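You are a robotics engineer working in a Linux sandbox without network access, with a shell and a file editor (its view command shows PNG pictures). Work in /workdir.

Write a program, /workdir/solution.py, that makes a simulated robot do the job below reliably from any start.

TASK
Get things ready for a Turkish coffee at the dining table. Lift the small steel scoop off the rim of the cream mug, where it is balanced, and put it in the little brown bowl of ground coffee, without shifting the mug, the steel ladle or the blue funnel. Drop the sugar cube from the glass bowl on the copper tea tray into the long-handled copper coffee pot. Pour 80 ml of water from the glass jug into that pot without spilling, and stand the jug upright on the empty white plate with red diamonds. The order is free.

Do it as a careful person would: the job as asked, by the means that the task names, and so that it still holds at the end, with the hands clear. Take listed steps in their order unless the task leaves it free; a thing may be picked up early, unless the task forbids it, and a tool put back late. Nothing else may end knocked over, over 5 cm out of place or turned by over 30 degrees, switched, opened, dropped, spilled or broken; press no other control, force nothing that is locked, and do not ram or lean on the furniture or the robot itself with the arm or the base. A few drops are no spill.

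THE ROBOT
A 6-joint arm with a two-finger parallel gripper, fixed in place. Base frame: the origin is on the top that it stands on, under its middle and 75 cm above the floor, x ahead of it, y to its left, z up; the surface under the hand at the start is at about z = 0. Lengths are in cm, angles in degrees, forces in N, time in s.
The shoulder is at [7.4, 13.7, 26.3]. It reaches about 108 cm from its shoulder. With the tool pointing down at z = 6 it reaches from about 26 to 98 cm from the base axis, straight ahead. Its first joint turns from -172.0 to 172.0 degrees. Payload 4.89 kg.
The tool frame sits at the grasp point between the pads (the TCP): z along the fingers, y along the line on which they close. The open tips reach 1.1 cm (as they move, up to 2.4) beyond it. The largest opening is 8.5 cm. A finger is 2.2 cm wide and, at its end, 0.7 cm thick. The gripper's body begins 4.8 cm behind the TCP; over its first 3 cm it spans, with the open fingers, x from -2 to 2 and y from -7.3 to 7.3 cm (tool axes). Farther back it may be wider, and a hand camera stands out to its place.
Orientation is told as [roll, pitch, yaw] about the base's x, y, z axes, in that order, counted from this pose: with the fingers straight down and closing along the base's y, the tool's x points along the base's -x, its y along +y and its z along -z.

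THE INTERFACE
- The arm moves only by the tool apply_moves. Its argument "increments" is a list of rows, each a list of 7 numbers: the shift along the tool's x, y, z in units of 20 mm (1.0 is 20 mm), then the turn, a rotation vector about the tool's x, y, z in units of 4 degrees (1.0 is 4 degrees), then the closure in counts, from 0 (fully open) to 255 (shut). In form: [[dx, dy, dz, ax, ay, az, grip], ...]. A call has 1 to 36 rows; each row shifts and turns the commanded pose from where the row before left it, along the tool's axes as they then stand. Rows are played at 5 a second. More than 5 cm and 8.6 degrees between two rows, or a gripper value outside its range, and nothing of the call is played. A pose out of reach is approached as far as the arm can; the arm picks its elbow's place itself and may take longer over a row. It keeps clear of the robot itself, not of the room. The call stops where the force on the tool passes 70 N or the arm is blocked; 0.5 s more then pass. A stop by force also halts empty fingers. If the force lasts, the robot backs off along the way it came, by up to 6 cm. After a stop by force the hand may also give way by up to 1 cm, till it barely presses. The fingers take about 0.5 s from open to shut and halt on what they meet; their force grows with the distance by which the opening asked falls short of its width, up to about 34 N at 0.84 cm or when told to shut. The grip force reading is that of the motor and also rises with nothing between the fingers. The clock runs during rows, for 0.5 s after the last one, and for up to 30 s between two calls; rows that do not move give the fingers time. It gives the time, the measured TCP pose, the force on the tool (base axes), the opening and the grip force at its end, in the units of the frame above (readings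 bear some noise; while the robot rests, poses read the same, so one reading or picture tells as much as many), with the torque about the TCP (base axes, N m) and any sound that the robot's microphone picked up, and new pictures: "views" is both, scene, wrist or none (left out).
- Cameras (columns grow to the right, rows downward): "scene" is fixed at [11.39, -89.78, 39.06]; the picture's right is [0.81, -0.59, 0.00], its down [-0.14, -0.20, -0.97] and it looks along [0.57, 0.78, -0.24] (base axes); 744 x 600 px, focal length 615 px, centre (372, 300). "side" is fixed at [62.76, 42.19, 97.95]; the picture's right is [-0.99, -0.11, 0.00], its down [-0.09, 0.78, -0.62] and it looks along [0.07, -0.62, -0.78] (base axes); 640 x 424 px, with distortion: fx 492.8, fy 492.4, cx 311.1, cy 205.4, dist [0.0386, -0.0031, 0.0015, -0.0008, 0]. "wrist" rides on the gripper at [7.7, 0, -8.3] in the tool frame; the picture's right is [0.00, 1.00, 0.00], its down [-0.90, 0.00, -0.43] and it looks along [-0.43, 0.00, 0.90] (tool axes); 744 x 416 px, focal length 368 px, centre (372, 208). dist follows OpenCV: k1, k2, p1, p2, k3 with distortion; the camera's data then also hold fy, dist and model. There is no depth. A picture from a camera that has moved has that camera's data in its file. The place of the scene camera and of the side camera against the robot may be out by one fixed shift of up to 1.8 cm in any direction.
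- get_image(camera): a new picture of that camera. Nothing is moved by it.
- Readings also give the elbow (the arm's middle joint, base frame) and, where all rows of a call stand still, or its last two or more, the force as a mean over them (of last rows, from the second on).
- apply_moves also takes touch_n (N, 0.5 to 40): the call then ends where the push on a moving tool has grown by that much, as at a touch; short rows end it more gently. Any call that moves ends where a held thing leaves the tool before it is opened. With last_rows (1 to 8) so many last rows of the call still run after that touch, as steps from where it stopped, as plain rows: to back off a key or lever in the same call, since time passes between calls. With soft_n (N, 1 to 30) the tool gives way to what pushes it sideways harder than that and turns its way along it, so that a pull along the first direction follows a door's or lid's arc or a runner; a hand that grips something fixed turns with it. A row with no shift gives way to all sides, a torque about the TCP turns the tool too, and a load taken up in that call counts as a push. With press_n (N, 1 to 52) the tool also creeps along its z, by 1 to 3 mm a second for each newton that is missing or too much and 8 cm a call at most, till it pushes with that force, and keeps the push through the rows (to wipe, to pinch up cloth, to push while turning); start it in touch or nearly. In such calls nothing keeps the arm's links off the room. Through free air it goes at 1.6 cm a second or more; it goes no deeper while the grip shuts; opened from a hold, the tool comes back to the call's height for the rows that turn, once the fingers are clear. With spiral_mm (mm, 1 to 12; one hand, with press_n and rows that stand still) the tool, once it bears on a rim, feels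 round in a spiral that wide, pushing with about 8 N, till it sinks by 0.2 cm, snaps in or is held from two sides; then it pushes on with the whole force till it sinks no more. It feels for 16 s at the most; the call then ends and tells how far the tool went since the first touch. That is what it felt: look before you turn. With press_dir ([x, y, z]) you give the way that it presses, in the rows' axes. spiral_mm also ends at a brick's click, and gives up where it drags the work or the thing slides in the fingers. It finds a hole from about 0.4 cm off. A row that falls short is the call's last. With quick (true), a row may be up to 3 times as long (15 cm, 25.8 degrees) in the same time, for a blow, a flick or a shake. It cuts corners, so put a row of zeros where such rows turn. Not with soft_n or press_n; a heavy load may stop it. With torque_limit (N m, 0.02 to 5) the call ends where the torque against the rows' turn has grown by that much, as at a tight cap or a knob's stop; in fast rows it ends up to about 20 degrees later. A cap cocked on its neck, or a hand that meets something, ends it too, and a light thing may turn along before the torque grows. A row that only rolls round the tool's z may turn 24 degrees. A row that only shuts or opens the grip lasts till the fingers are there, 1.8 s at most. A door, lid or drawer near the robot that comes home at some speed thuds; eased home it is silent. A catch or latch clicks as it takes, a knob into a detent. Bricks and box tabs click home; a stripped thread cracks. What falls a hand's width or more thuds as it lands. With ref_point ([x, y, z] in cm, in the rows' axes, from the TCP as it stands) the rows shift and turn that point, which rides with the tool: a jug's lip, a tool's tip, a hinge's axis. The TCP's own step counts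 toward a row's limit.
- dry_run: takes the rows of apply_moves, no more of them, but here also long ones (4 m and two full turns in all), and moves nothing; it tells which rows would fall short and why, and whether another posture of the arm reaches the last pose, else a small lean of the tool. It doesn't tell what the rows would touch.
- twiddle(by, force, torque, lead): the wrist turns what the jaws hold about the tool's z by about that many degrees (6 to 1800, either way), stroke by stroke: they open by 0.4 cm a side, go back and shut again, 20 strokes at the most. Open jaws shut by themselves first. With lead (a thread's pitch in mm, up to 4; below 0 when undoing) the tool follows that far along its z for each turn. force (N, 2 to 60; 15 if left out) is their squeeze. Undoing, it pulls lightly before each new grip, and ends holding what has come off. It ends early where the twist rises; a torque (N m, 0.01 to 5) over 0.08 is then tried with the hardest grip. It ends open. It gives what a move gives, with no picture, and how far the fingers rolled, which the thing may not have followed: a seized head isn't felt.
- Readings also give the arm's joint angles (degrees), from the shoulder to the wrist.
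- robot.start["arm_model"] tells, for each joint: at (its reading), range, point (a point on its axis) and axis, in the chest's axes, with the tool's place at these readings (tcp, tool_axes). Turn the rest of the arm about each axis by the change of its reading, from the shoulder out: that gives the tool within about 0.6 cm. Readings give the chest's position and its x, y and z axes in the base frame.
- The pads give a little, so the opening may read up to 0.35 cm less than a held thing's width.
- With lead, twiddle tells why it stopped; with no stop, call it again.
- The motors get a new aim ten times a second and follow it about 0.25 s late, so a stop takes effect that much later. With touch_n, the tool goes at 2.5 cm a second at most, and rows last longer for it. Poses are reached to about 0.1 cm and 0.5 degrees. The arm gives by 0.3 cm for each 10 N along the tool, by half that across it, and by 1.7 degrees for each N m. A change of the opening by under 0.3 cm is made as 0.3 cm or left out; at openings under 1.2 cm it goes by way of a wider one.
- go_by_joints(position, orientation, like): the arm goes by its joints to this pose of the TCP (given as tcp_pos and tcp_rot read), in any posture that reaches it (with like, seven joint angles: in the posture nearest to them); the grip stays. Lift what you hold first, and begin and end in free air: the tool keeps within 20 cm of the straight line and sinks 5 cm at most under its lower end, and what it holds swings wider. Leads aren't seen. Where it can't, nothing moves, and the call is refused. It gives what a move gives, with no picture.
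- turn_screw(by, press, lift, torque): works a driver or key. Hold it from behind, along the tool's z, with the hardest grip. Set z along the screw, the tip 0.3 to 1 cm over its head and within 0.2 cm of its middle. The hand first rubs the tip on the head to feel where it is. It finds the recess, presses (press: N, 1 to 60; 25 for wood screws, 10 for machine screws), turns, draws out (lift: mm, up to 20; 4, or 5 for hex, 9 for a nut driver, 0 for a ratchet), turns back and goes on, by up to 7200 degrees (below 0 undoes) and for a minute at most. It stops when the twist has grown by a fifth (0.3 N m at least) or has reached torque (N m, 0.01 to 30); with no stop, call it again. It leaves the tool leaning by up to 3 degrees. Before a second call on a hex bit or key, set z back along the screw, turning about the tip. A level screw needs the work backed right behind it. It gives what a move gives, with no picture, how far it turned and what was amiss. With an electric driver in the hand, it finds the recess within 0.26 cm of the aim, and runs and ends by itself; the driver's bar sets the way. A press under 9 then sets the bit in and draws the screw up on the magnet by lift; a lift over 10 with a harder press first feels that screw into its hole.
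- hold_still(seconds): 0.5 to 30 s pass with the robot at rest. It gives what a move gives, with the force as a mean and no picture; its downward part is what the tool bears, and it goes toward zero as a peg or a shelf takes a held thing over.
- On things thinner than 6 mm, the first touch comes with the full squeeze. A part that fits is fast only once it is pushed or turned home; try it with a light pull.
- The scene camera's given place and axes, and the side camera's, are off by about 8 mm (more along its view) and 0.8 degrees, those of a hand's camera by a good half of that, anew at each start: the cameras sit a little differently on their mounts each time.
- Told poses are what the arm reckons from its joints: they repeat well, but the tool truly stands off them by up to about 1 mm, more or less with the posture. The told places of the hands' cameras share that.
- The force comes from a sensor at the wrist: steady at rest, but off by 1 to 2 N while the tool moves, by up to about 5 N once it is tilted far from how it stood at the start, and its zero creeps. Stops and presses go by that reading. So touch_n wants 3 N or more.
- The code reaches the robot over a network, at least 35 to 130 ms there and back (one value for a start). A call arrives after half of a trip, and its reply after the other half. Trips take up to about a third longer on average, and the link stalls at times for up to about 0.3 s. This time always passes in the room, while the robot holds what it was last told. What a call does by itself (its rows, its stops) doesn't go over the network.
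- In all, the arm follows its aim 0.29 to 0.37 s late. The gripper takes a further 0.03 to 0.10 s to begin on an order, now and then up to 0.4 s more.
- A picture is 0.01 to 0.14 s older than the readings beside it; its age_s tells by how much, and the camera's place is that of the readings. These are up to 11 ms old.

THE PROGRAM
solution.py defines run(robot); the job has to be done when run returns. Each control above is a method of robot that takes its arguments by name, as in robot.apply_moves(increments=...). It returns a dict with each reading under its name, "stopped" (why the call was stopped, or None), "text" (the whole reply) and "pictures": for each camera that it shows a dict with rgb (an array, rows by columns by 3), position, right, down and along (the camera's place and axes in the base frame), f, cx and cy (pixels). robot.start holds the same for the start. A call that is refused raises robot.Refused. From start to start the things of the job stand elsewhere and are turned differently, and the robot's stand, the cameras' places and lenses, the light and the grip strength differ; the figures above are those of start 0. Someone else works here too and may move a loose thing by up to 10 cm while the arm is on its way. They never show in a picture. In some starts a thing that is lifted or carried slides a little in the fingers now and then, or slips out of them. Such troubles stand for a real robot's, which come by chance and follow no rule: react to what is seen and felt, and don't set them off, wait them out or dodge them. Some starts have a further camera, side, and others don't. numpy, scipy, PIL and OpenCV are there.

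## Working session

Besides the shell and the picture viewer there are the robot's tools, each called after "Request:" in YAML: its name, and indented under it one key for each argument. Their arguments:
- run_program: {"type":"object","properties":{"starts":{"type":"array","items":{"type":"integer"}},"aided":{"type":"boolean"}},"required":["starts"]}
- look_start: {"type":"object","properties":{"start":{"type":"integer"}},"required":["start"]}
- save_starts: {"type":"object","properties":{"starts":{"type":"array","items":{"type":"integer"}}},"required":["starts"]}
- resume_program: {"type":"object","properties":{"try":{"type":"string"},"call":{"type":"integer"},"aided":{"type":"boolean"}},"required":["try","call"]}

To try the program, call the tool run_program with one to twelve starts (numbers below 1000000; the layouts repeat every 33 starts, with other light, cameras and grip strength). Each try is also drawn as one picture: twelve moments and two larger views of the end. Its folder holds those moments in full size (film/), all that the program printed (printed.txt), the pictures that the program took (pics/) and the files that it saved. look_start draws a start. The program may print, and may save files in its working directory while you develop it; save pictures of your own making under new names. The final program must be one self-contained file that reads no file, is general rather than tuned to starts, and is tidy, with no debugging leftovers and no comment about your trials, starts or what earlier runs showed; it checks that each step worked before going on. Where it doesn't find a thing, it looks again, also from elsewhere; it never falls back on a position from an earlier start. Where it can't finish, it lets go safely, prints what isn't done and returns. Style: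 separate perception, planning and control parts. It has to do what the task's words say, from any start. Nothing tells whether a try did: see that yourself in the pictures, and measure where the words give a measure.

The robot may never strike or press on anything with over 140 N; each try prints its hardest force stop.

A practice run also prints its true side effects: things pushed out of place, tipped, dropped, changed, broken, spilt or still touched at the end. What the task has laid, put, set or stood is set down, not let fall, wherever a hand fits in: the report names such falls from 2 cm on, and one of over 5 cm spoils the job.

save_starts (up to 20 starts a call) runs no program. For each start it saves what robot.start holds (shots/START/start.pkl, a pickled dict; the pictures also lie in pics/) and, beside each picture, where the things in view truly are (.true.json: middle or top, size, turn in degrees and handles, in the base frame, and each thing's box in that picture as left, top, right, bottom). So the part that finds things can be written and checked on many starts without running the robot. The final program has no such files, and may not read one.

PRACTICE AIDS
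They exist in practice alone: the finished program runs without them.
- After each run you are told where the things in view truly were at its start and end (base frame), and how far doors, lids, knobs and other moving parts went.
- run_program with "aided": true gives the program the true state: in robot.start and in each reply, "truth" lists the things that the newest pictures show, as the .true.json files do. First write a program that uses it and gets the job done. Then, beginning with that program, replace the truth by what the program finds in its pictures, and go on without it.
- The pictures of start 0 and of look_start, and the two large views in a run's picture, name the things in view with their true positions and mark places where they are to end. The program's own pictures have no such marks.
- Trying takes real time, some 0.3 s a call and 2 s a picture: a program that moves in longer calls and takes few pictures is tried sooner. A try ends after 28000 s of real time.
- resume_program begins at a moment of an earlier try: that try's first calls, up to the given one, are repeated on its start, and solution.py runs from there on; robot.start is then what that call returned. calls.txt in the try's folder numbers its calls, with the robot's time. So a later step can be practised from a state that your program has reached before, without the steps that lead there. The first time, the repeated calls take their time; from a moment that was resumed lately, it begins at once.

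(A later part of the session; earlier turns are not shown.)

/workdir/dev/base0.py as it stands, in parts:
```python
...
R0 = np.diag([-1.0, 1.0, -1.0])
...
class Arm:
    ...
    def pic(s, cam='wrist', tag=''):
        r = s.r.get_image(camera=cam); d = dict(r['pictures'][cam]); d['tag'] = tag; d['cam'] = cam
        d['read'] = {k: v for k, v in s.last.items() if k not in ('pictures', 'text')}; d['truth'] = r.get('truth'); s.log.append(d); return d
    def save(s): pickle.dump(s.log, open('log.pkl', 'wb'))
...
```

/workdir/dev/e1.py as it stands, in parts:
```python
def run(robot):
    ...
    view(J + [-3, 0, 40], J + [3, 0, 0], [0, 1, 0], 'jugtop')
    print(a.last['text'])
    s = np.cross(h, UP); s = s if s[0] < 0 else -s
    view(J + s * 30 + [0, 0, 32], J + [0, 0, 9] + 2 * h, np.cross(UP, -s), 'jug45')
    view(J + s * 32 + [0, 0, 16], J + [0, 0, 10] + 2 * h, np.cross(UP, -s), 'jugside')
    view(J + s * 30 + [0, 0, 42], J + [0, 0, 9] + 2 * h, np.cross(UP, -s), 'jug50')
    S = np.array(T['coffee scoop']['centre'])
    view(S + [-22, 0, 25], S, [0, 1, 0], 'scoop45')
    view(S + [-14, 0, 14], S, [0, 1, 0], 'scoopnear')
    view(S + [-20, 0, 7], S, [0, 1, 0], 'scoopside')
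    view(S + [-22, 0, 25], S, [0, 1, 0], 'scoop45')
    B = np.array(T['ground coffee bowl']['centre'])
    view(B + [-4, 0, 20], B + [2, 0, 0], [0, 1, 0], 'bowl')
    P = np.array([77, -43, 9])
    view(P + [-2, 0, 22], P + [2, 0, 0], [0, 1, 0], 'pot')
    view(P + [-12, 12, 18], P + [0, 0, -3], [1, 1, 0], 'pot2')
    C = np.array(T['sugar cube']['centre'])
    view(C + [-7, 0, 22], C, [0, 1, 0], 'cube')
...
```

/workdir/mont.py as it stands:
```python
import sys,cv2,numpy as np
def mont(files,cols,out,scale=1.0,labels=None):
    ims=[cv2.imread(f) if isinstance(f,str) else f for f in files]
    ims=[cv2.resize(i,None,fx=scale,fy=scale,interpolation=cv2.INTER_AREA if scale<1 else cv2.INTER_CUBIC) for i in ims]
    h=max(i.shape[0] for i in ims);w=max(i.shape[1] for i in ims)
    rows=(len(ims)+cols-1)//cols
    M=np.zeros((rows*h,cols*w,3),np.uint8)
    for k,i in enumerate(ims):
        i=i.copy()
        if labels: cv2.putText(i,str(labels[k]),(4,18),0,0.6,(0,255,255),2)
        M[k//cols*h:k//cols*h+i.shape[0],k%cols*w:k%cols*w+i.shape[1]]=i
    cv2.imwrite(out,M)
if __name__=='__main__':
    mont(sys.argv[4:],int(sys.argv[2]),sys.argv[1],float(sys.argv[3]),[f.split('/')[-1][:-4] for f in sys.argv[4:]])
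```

View /workdir/v/a.png

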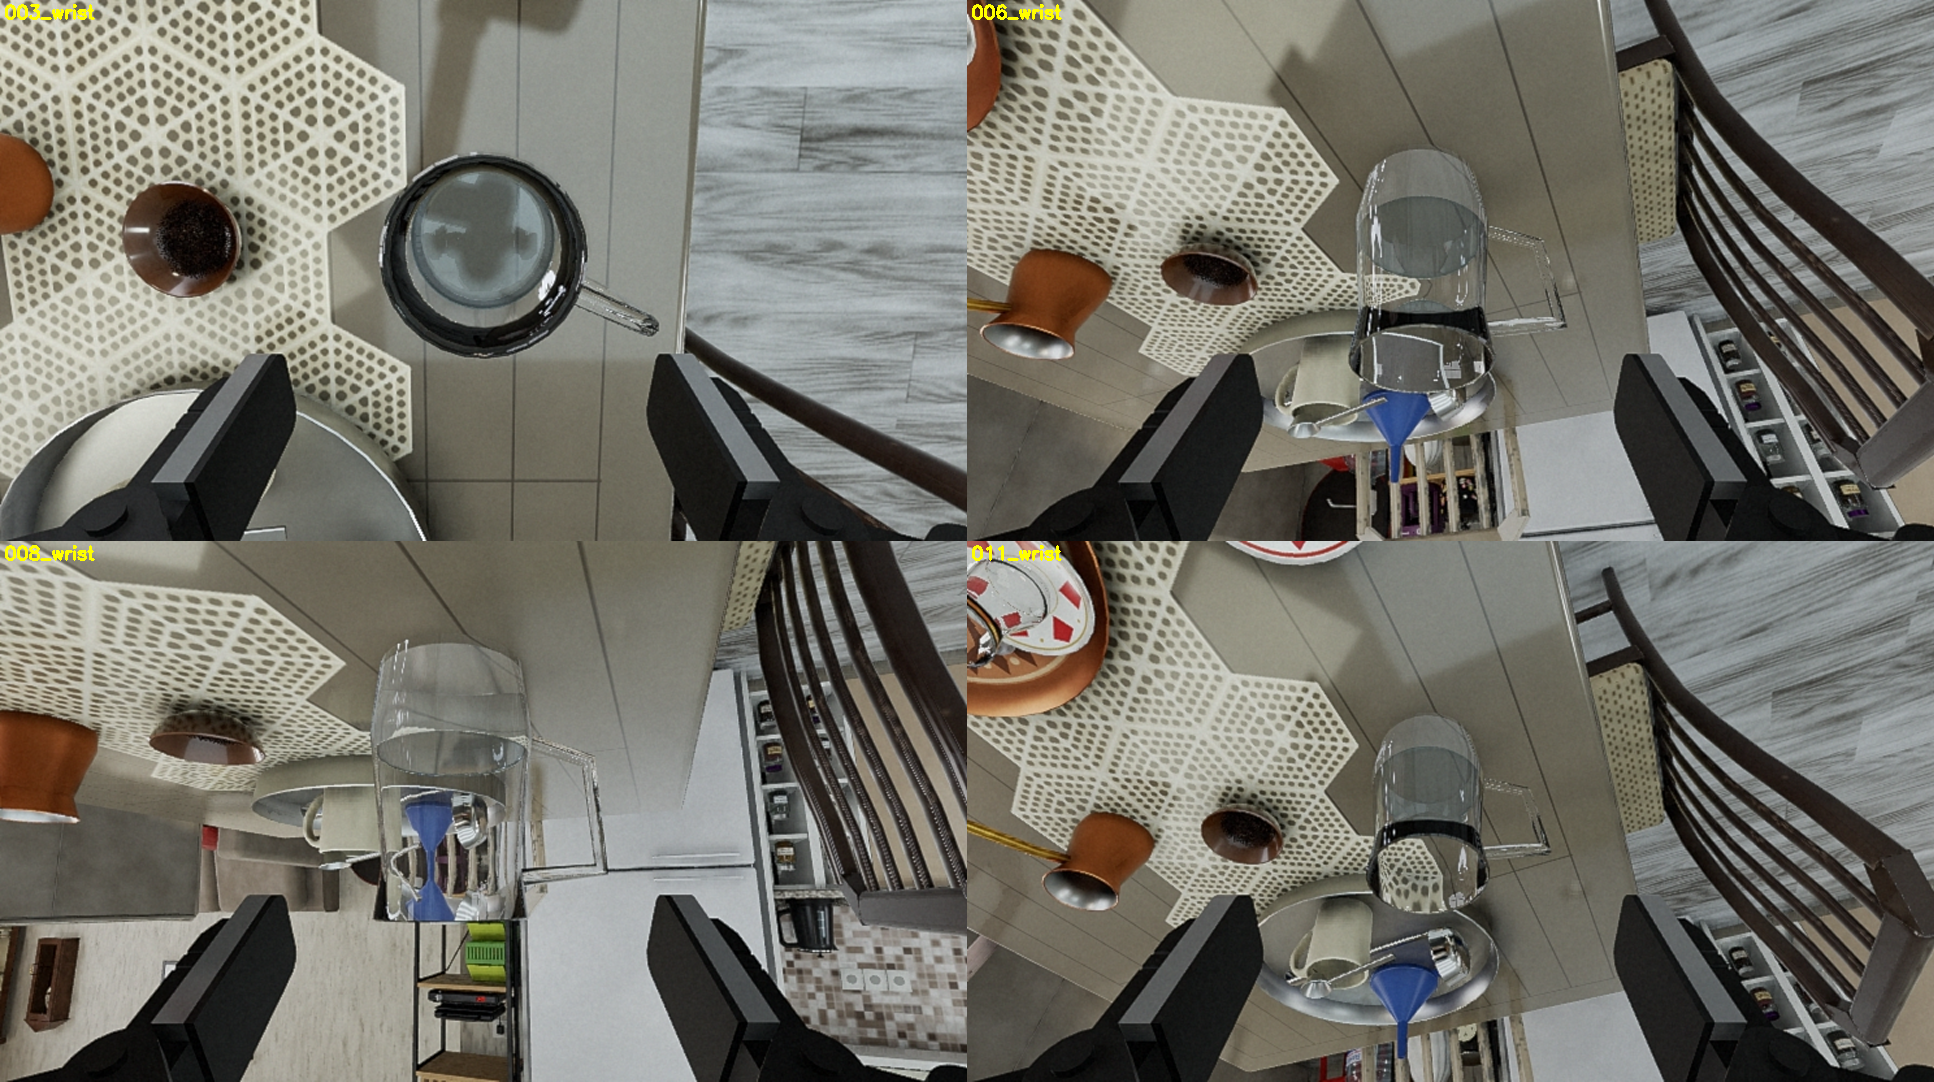

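View /workdir/v/b.png

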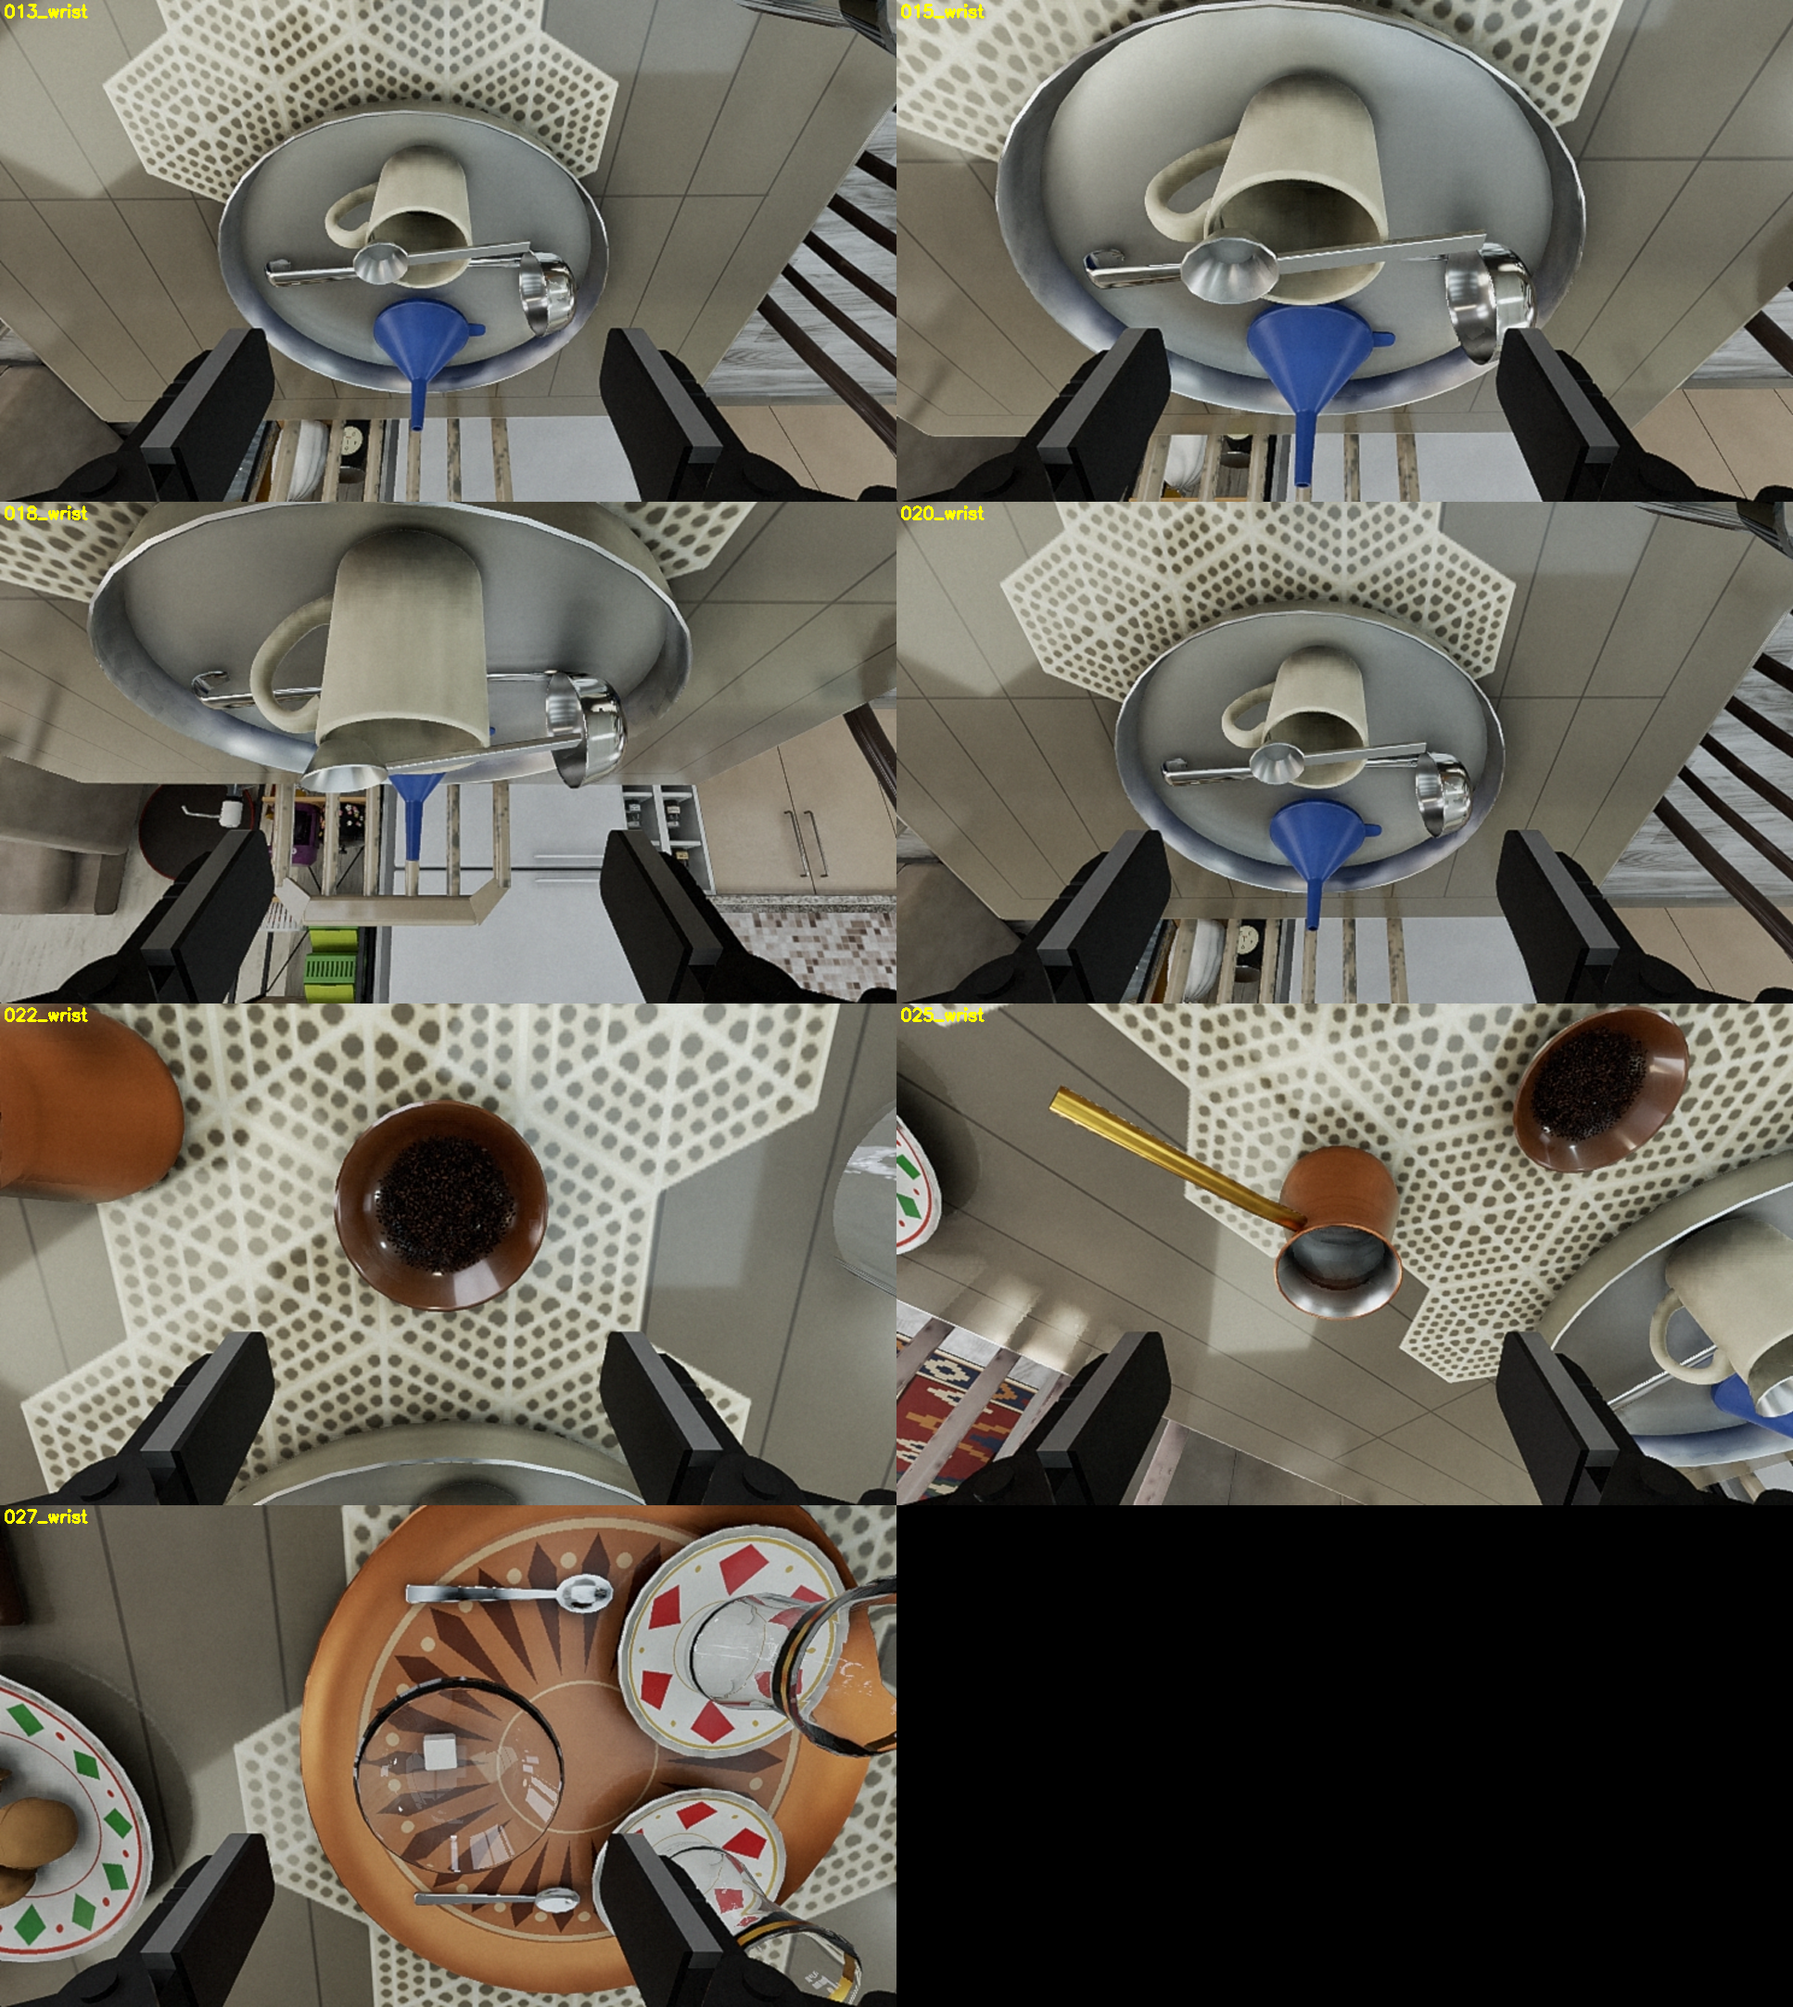

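```bash
cd /workdir; cat > dev/cal0.py <<'E'
import pickle,sys,numpy as np,cv2
from scipy.spatial.transform import Rotation as Rot
from scipy.optimize import least_squares
class View:
    def __init__(s,pic,fix=np.zeros(6)):
        s.pic=pic; s.rgb=pic['rgb']; R=np.column_stack([pic['right'],pic['down'],pic['along']])
        u,_,vt=np.linalg.svd(R); s.R0=u@vt; s.c0=np.array(pic['position'],float); s.f=pic['f']; s.pp=np.array([pic['cx'],pic['cy']])-0.5; s.set(fix)
    def set(s,fix):
        s.c=s.c0+s.R0@fix[:3]; s.R=s.R0@Rot.from_rotvec(np.radians(fix[3:])).as_matrix()
    def proj(s,P):
        q=(np.asarray(P,float)-s.c)@s.R; return q[...,:2]/q[...,2:]*s.f+s.pp
    def ray(s,uv):
        uv=np.asarray(uv,float); return np.concatenate([(uv-s.pp)/s.f,np.ones(uv.shape[:-1]+(1,))],-1)@s.R.T
    def hit(s,uv,z=0):
        d=s.ray(uv); return s.c+d*((z-s.c[2])/d[...,2:])
    def plane(s,o,ex,ey,nx,ny):
        g=np.array(o,float)+np.arange(nx)[None,:,None]*np.array(ex)+np.arange(ny)[:,None,None]*np.array(ey)
        uv=s.proj(g).astype(np.float32); bad=((g-s.c)@s.R[:,2])<1; uv[bad]=-100
        return cv2.remap(s.rgb,uv[...,0],uv[...,1],cv2.INTER_CUBIC),uv
def matches(V,res=0.125):
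    o=np.array([10,-70,0.]);nx,ny=int(110/res),int(120/res)
    G=[]
    for v in V:
        im,uv=v.plane(o,[res,0,0],[0,res,0],nx,ny)
        g=cv2.cvtColor(im,cv2.COLOR_RGB2GRAY).astype(np.float32); g=cv2.GaussianBlur(g,(0,0),1.0)-cv2.GaussianBlur(g,(0,0),6)
        ok=(uv[...,0]>2)&(uv[...,0]<741)&(uv[...,1]>2)&(uv[...,1]<413)&((uv[...,1]<260)|(abs(uv[...,0]-372)<120))
        G.append((g,cv2.erode(ok.astype(np.uint8),np.ones((57,57)))))
    M=[];h=24;sr=16
    for i in range(len(V)):
        for j in range(i):
            both=G[i][1]&G[j][1]
            for y in range(h+sr,ny-h-sr,32):
                for x in range(h+sr,nx-h-sr,32):
                    if not both[y,x]: continue
                    t=G[i][0][y-h:y+h+1,x-h:x+h+1]
                    if t.std()<8: continue
                    c=cv2.matchTemplate(G[j][0][y-h-sr:y+h+sr+1,x-h-sr:x+h+sr+1],t,cv2.TM_CCOEFF_NORMED)
                    _,m,_,(a,b)=cv2.minMaxLoc(c)
                    if m<0.8 or min(a,b)==0 or max(a,b)==2*sr: continue
                    da=0.5*(c[b,a-1]-c[b,a+1])/(c[b,a-1]-2*m+c[b,a+1]); db=0.5*(c[b-1,a]-c[b+1,a])/(c[b-1,a]-2*m+c[b+1,a])
                    M.append((i,j,*V[i].proj(o+[x*res,y*res,0]),*V[j].proj(o+[(x+a+da-sr)*res,(y+b+db-sr)*res,0])))
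    return np.array(M)
def calib(V):
    x=np.zeros(7)
    for it in range(2):
        M=matches(V)
        def f(x):
            for v in V: v.set(x[:6])
            A=np.zeros((len(M),3));B=A.copy()
            for k,v in enumerate(V):
                m=M[:,0]==k;A[m]=v.hit(M[m,2:4],x[6]);m=M[:,1]==k;B[m]=v.hit(M[m,4:6],x[6])
            return np.r_[(A-B)[:,:2].ravel()/0.05,x/0.5]
        r=least_squares(f,x,loss='cauchy');x=r.x;e=f(x)
        print(len(M),x.round(3),np.median(abs(e))*0.05, np.sqrt(np.diag(np.linalg.inv(r.jac.T@r.jac))).round(3))
    return x
if __name__=='__main__':
    L=pickle.load(open(sys.argv[1],'rb')); V=[View(p) for p in L if p['cam']=='wrist']
    print([p['tag'] for p in L]); x=calib(V); np.save('dev/fix.npy',x)
E
python3 dev/cal0.py runs/003_start0/log.pkl
cat > dev/m1.py <<'E'
import sys; sys.path.insert(0,'dev')
from cal0 import *
L=pickle.load(open('runs/003_start0/log.pkl','rb')); x=np.load('dev/fix.npy'); V={p['tag']:View(p,x[:6]) for p in L}
def grid(v,o,ex,ey,xr,yr,res=0.025):
    ex=np.array(ex,float);ey=np.array(ey,float)
    nx=int((xr[1]-xr[0])/res);ny=int((yr[1]-yr[0])/res)
    im,_=v.plane(np.array(o)+ex*xr[0]+ey*yr[1],ex*res,-ey*res,nx,ny); im=im[...,::-1].copy()
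    for a in range(int(xr[0]),int(xr[1])+1):
        for b in range(int(yr[0]),int(yr[1])+1):
            cv2.circle(im,(int((a-xr[0])/res),int((yr[1]-b)/res)),2 if (a%5 or b%5) else 4,(0,0,255),-1)
    for a in range(int(xr[0]),int(xr[1])+1): cv2.putText(im,str(a),(int((a-xr[0])/res)-6,14),0,0.45,(0,255,255),1)
    for b in range(int(yr[0]),int(yr[1])+1): cv2.putText(im,str(b),(2,int((yr[1]-b)/res)+4),0,0.45,(0,255,255),1)
    return im
if __name__=='__main__':
    from mont import mont
    J=[80.74,-4.5,0];h=[np.cos(np.radians(66)),np.sin(np.radians(66)),0]
    mont([grid(V['jugside'],J,h,[0,0,1],(-7,13),(-1,19)),grid(V['jugtop'],np.add(J,[0,0,17]),h,[-h[1],h[0],0],(-7,13),(-7,7))],2,'v/a.png')
    S=[101,-24.3,0]
    mont([grid(V['scoopside'],S,[0,1,0],[0,0,1],(-11,8),(4,14),0.02),grid(V['scoopnear'],S,[0,1,0],[0,0,1],(-11,8),(4,14),0.02),grid(V['pot2'],[77,-43,8],[1,0,0],[0,1,0],(-11,8),(-5,5),0.02),grid(V['pot2'],[77,-43,0],[1,0,0],[0,0,1],(-17,5),(2,12),0.023)],2,'v/b.png')
E
PYTHONPATH=. python3 dev/m1.py
```

```text
['jugtop', 'jug45', 'jugside', 'jug50', 'scoop45', 'scoopnear', 'scoopside', 'scoop45', 'bowl', 'pot2', 'cube']
362 [0.304 0.267 0.481 0.021 0.185 0.097 0.058] 0.013778929992668054 [0.024 0.015 0.009 0.016 0.018 0.014 0.009]
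383 [0.308 0.258 0.483 0.016 0.188 0.087 0.054] 0.013637681477248975 [0.023 0.014 0.009 0.016 0.017 0.013 0.008]Traceback (most recent call last):
  File "/workdir/dev/m1.py", line 2, in <module>
    from cal0 import *
  File "/workdir/dev/cal0.py", line 1, in <module>
    import pickle,sys,numpy as np,cv2
ModuleNotFoundError: No module named 'cv2'
```

View /workdir/v/a.png

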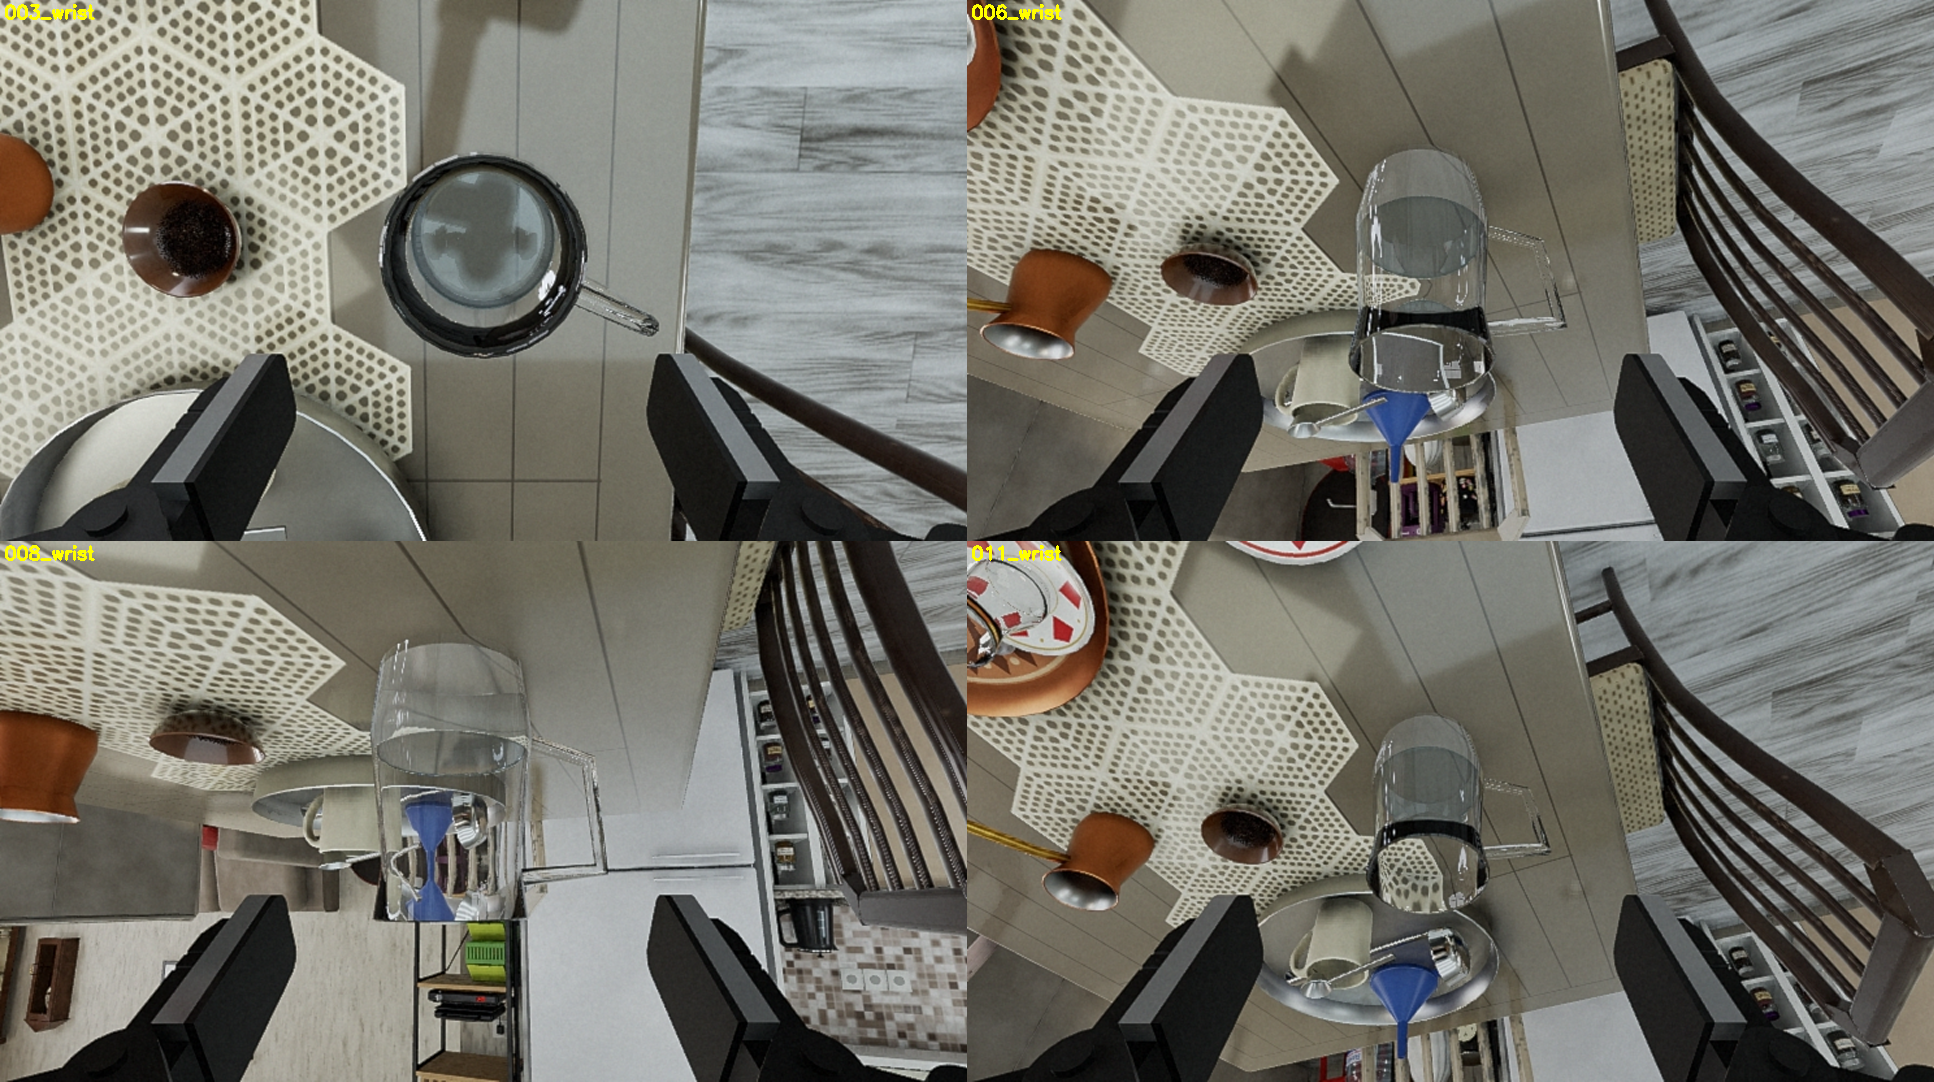

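View /workdir/v/b.png

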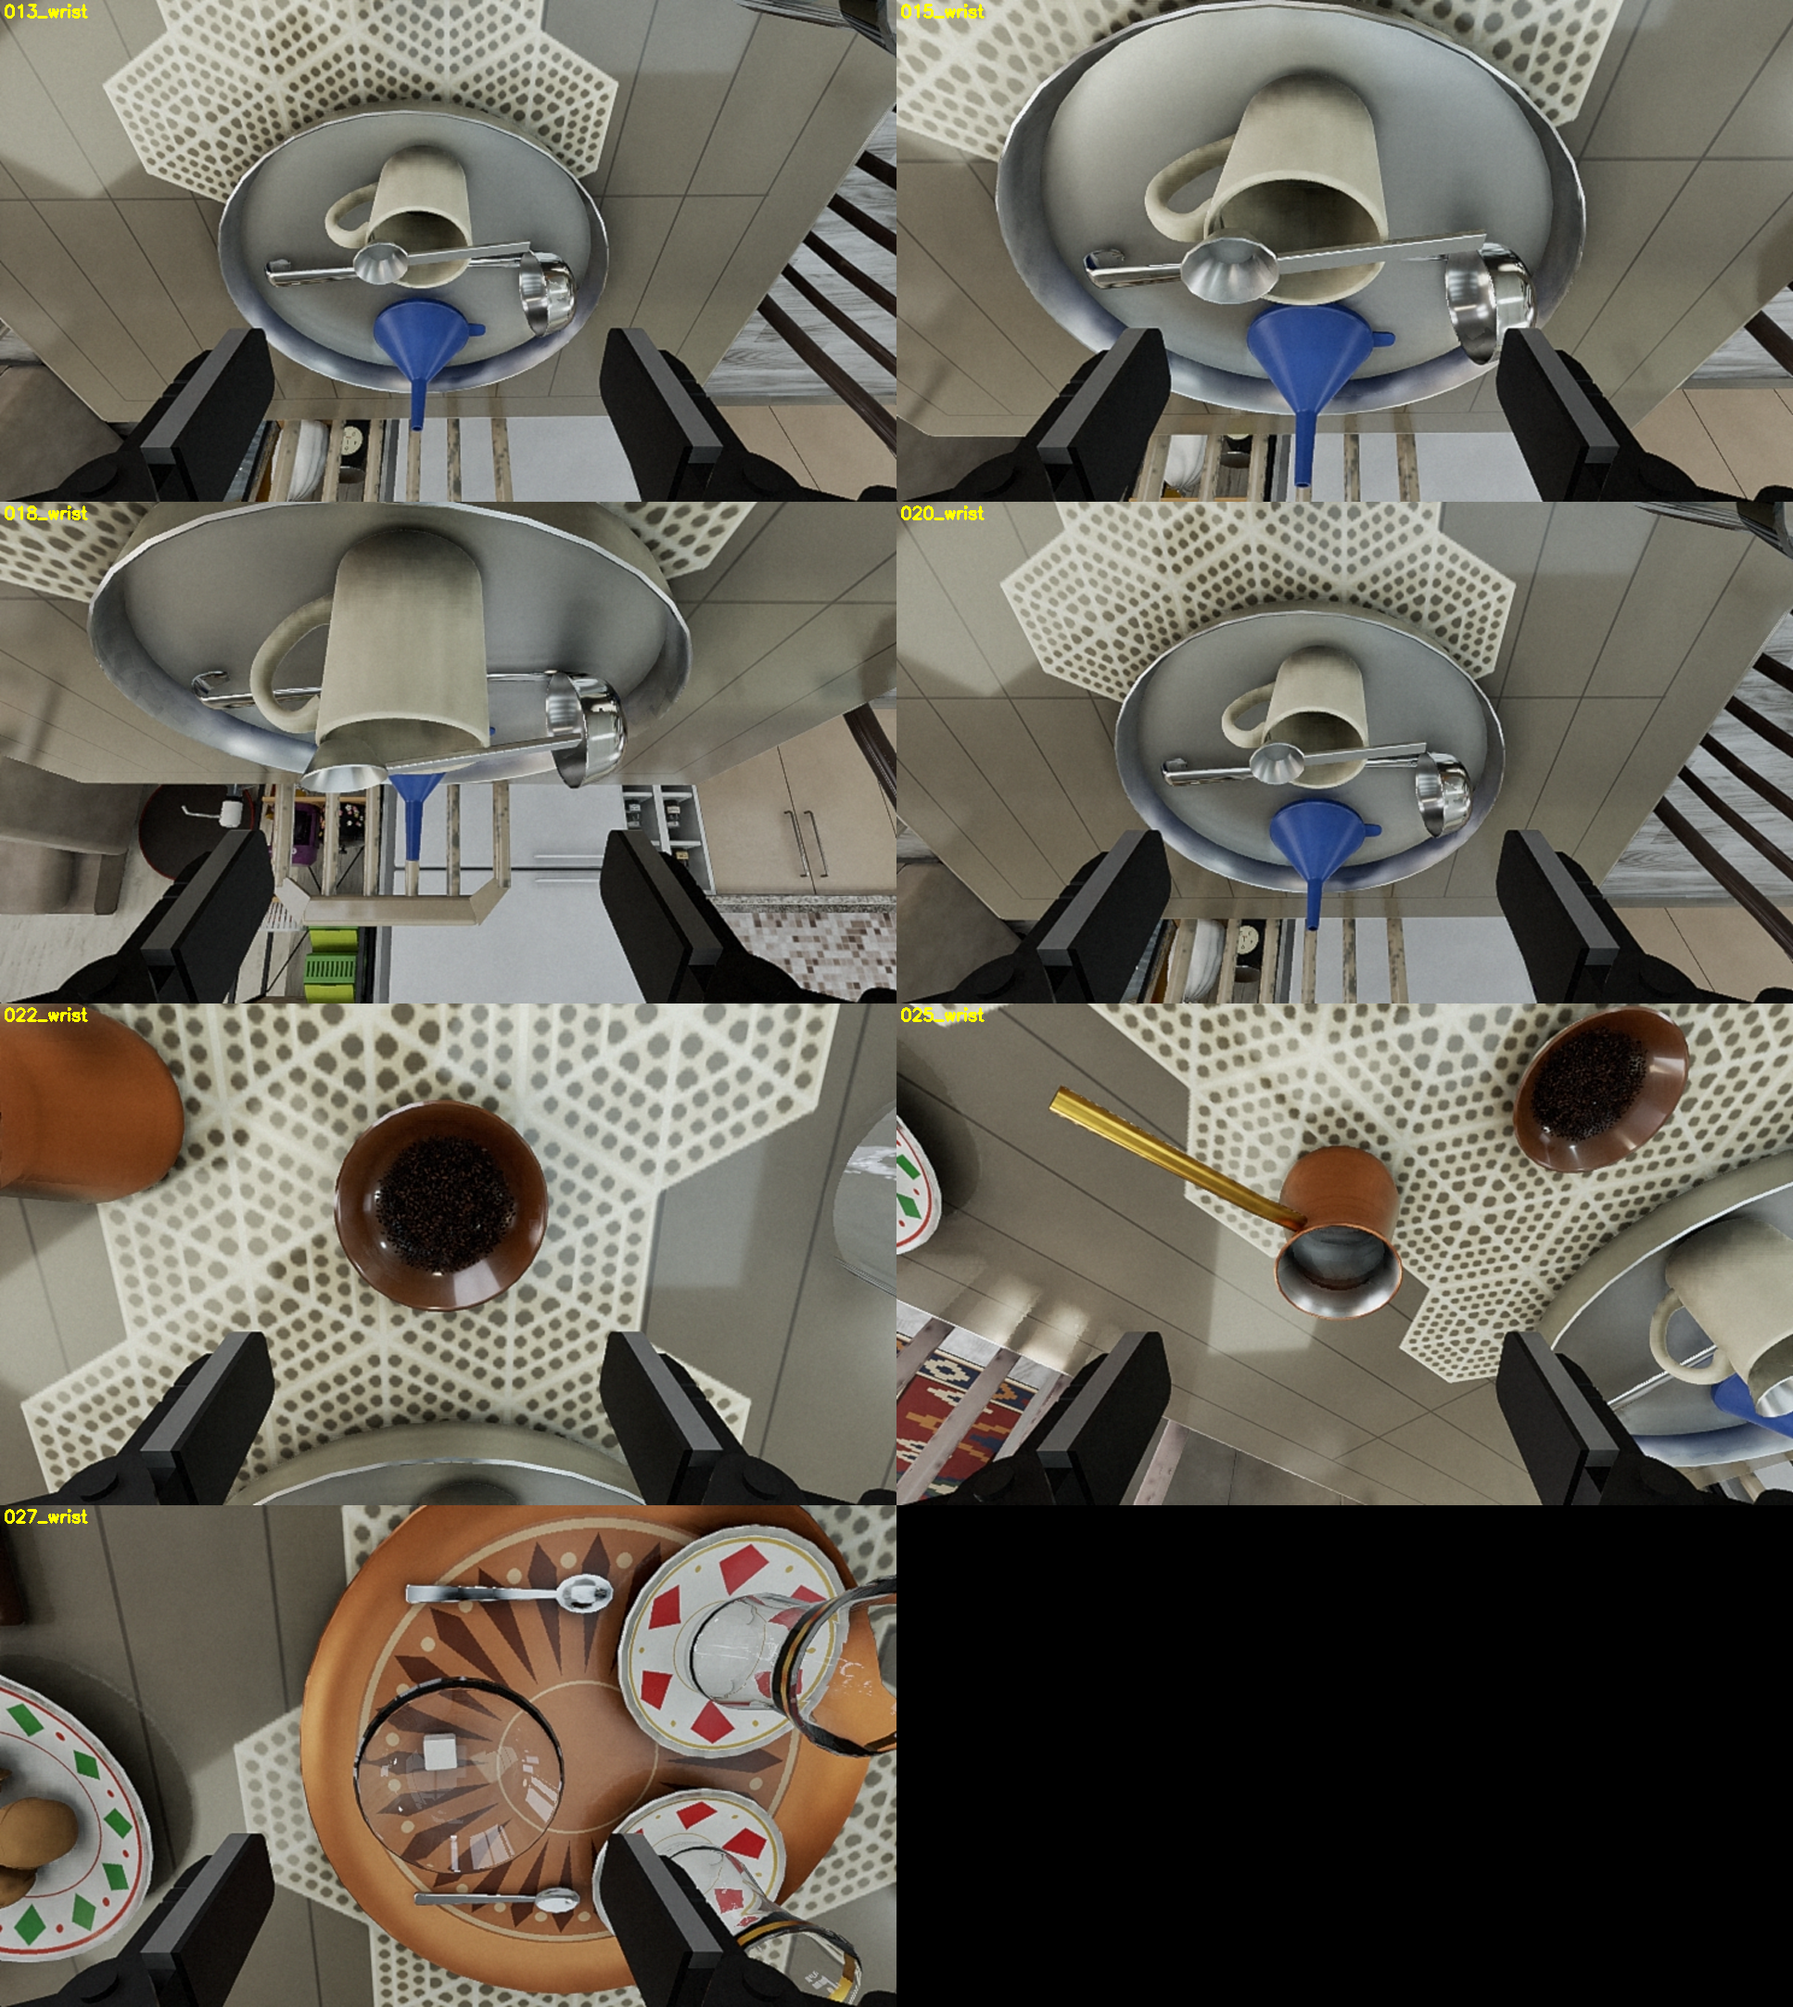

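```bash
cd /workdir; cp mont.py dev/; python3 dev/m1.py && python3 -c "
import cv2
for n in 'ab':
    i=cv2.imread(f'v/{n}.png'); print(i.shape)"
```

```text
(800, 1600, 3)
(1000, 1912, 3)
```

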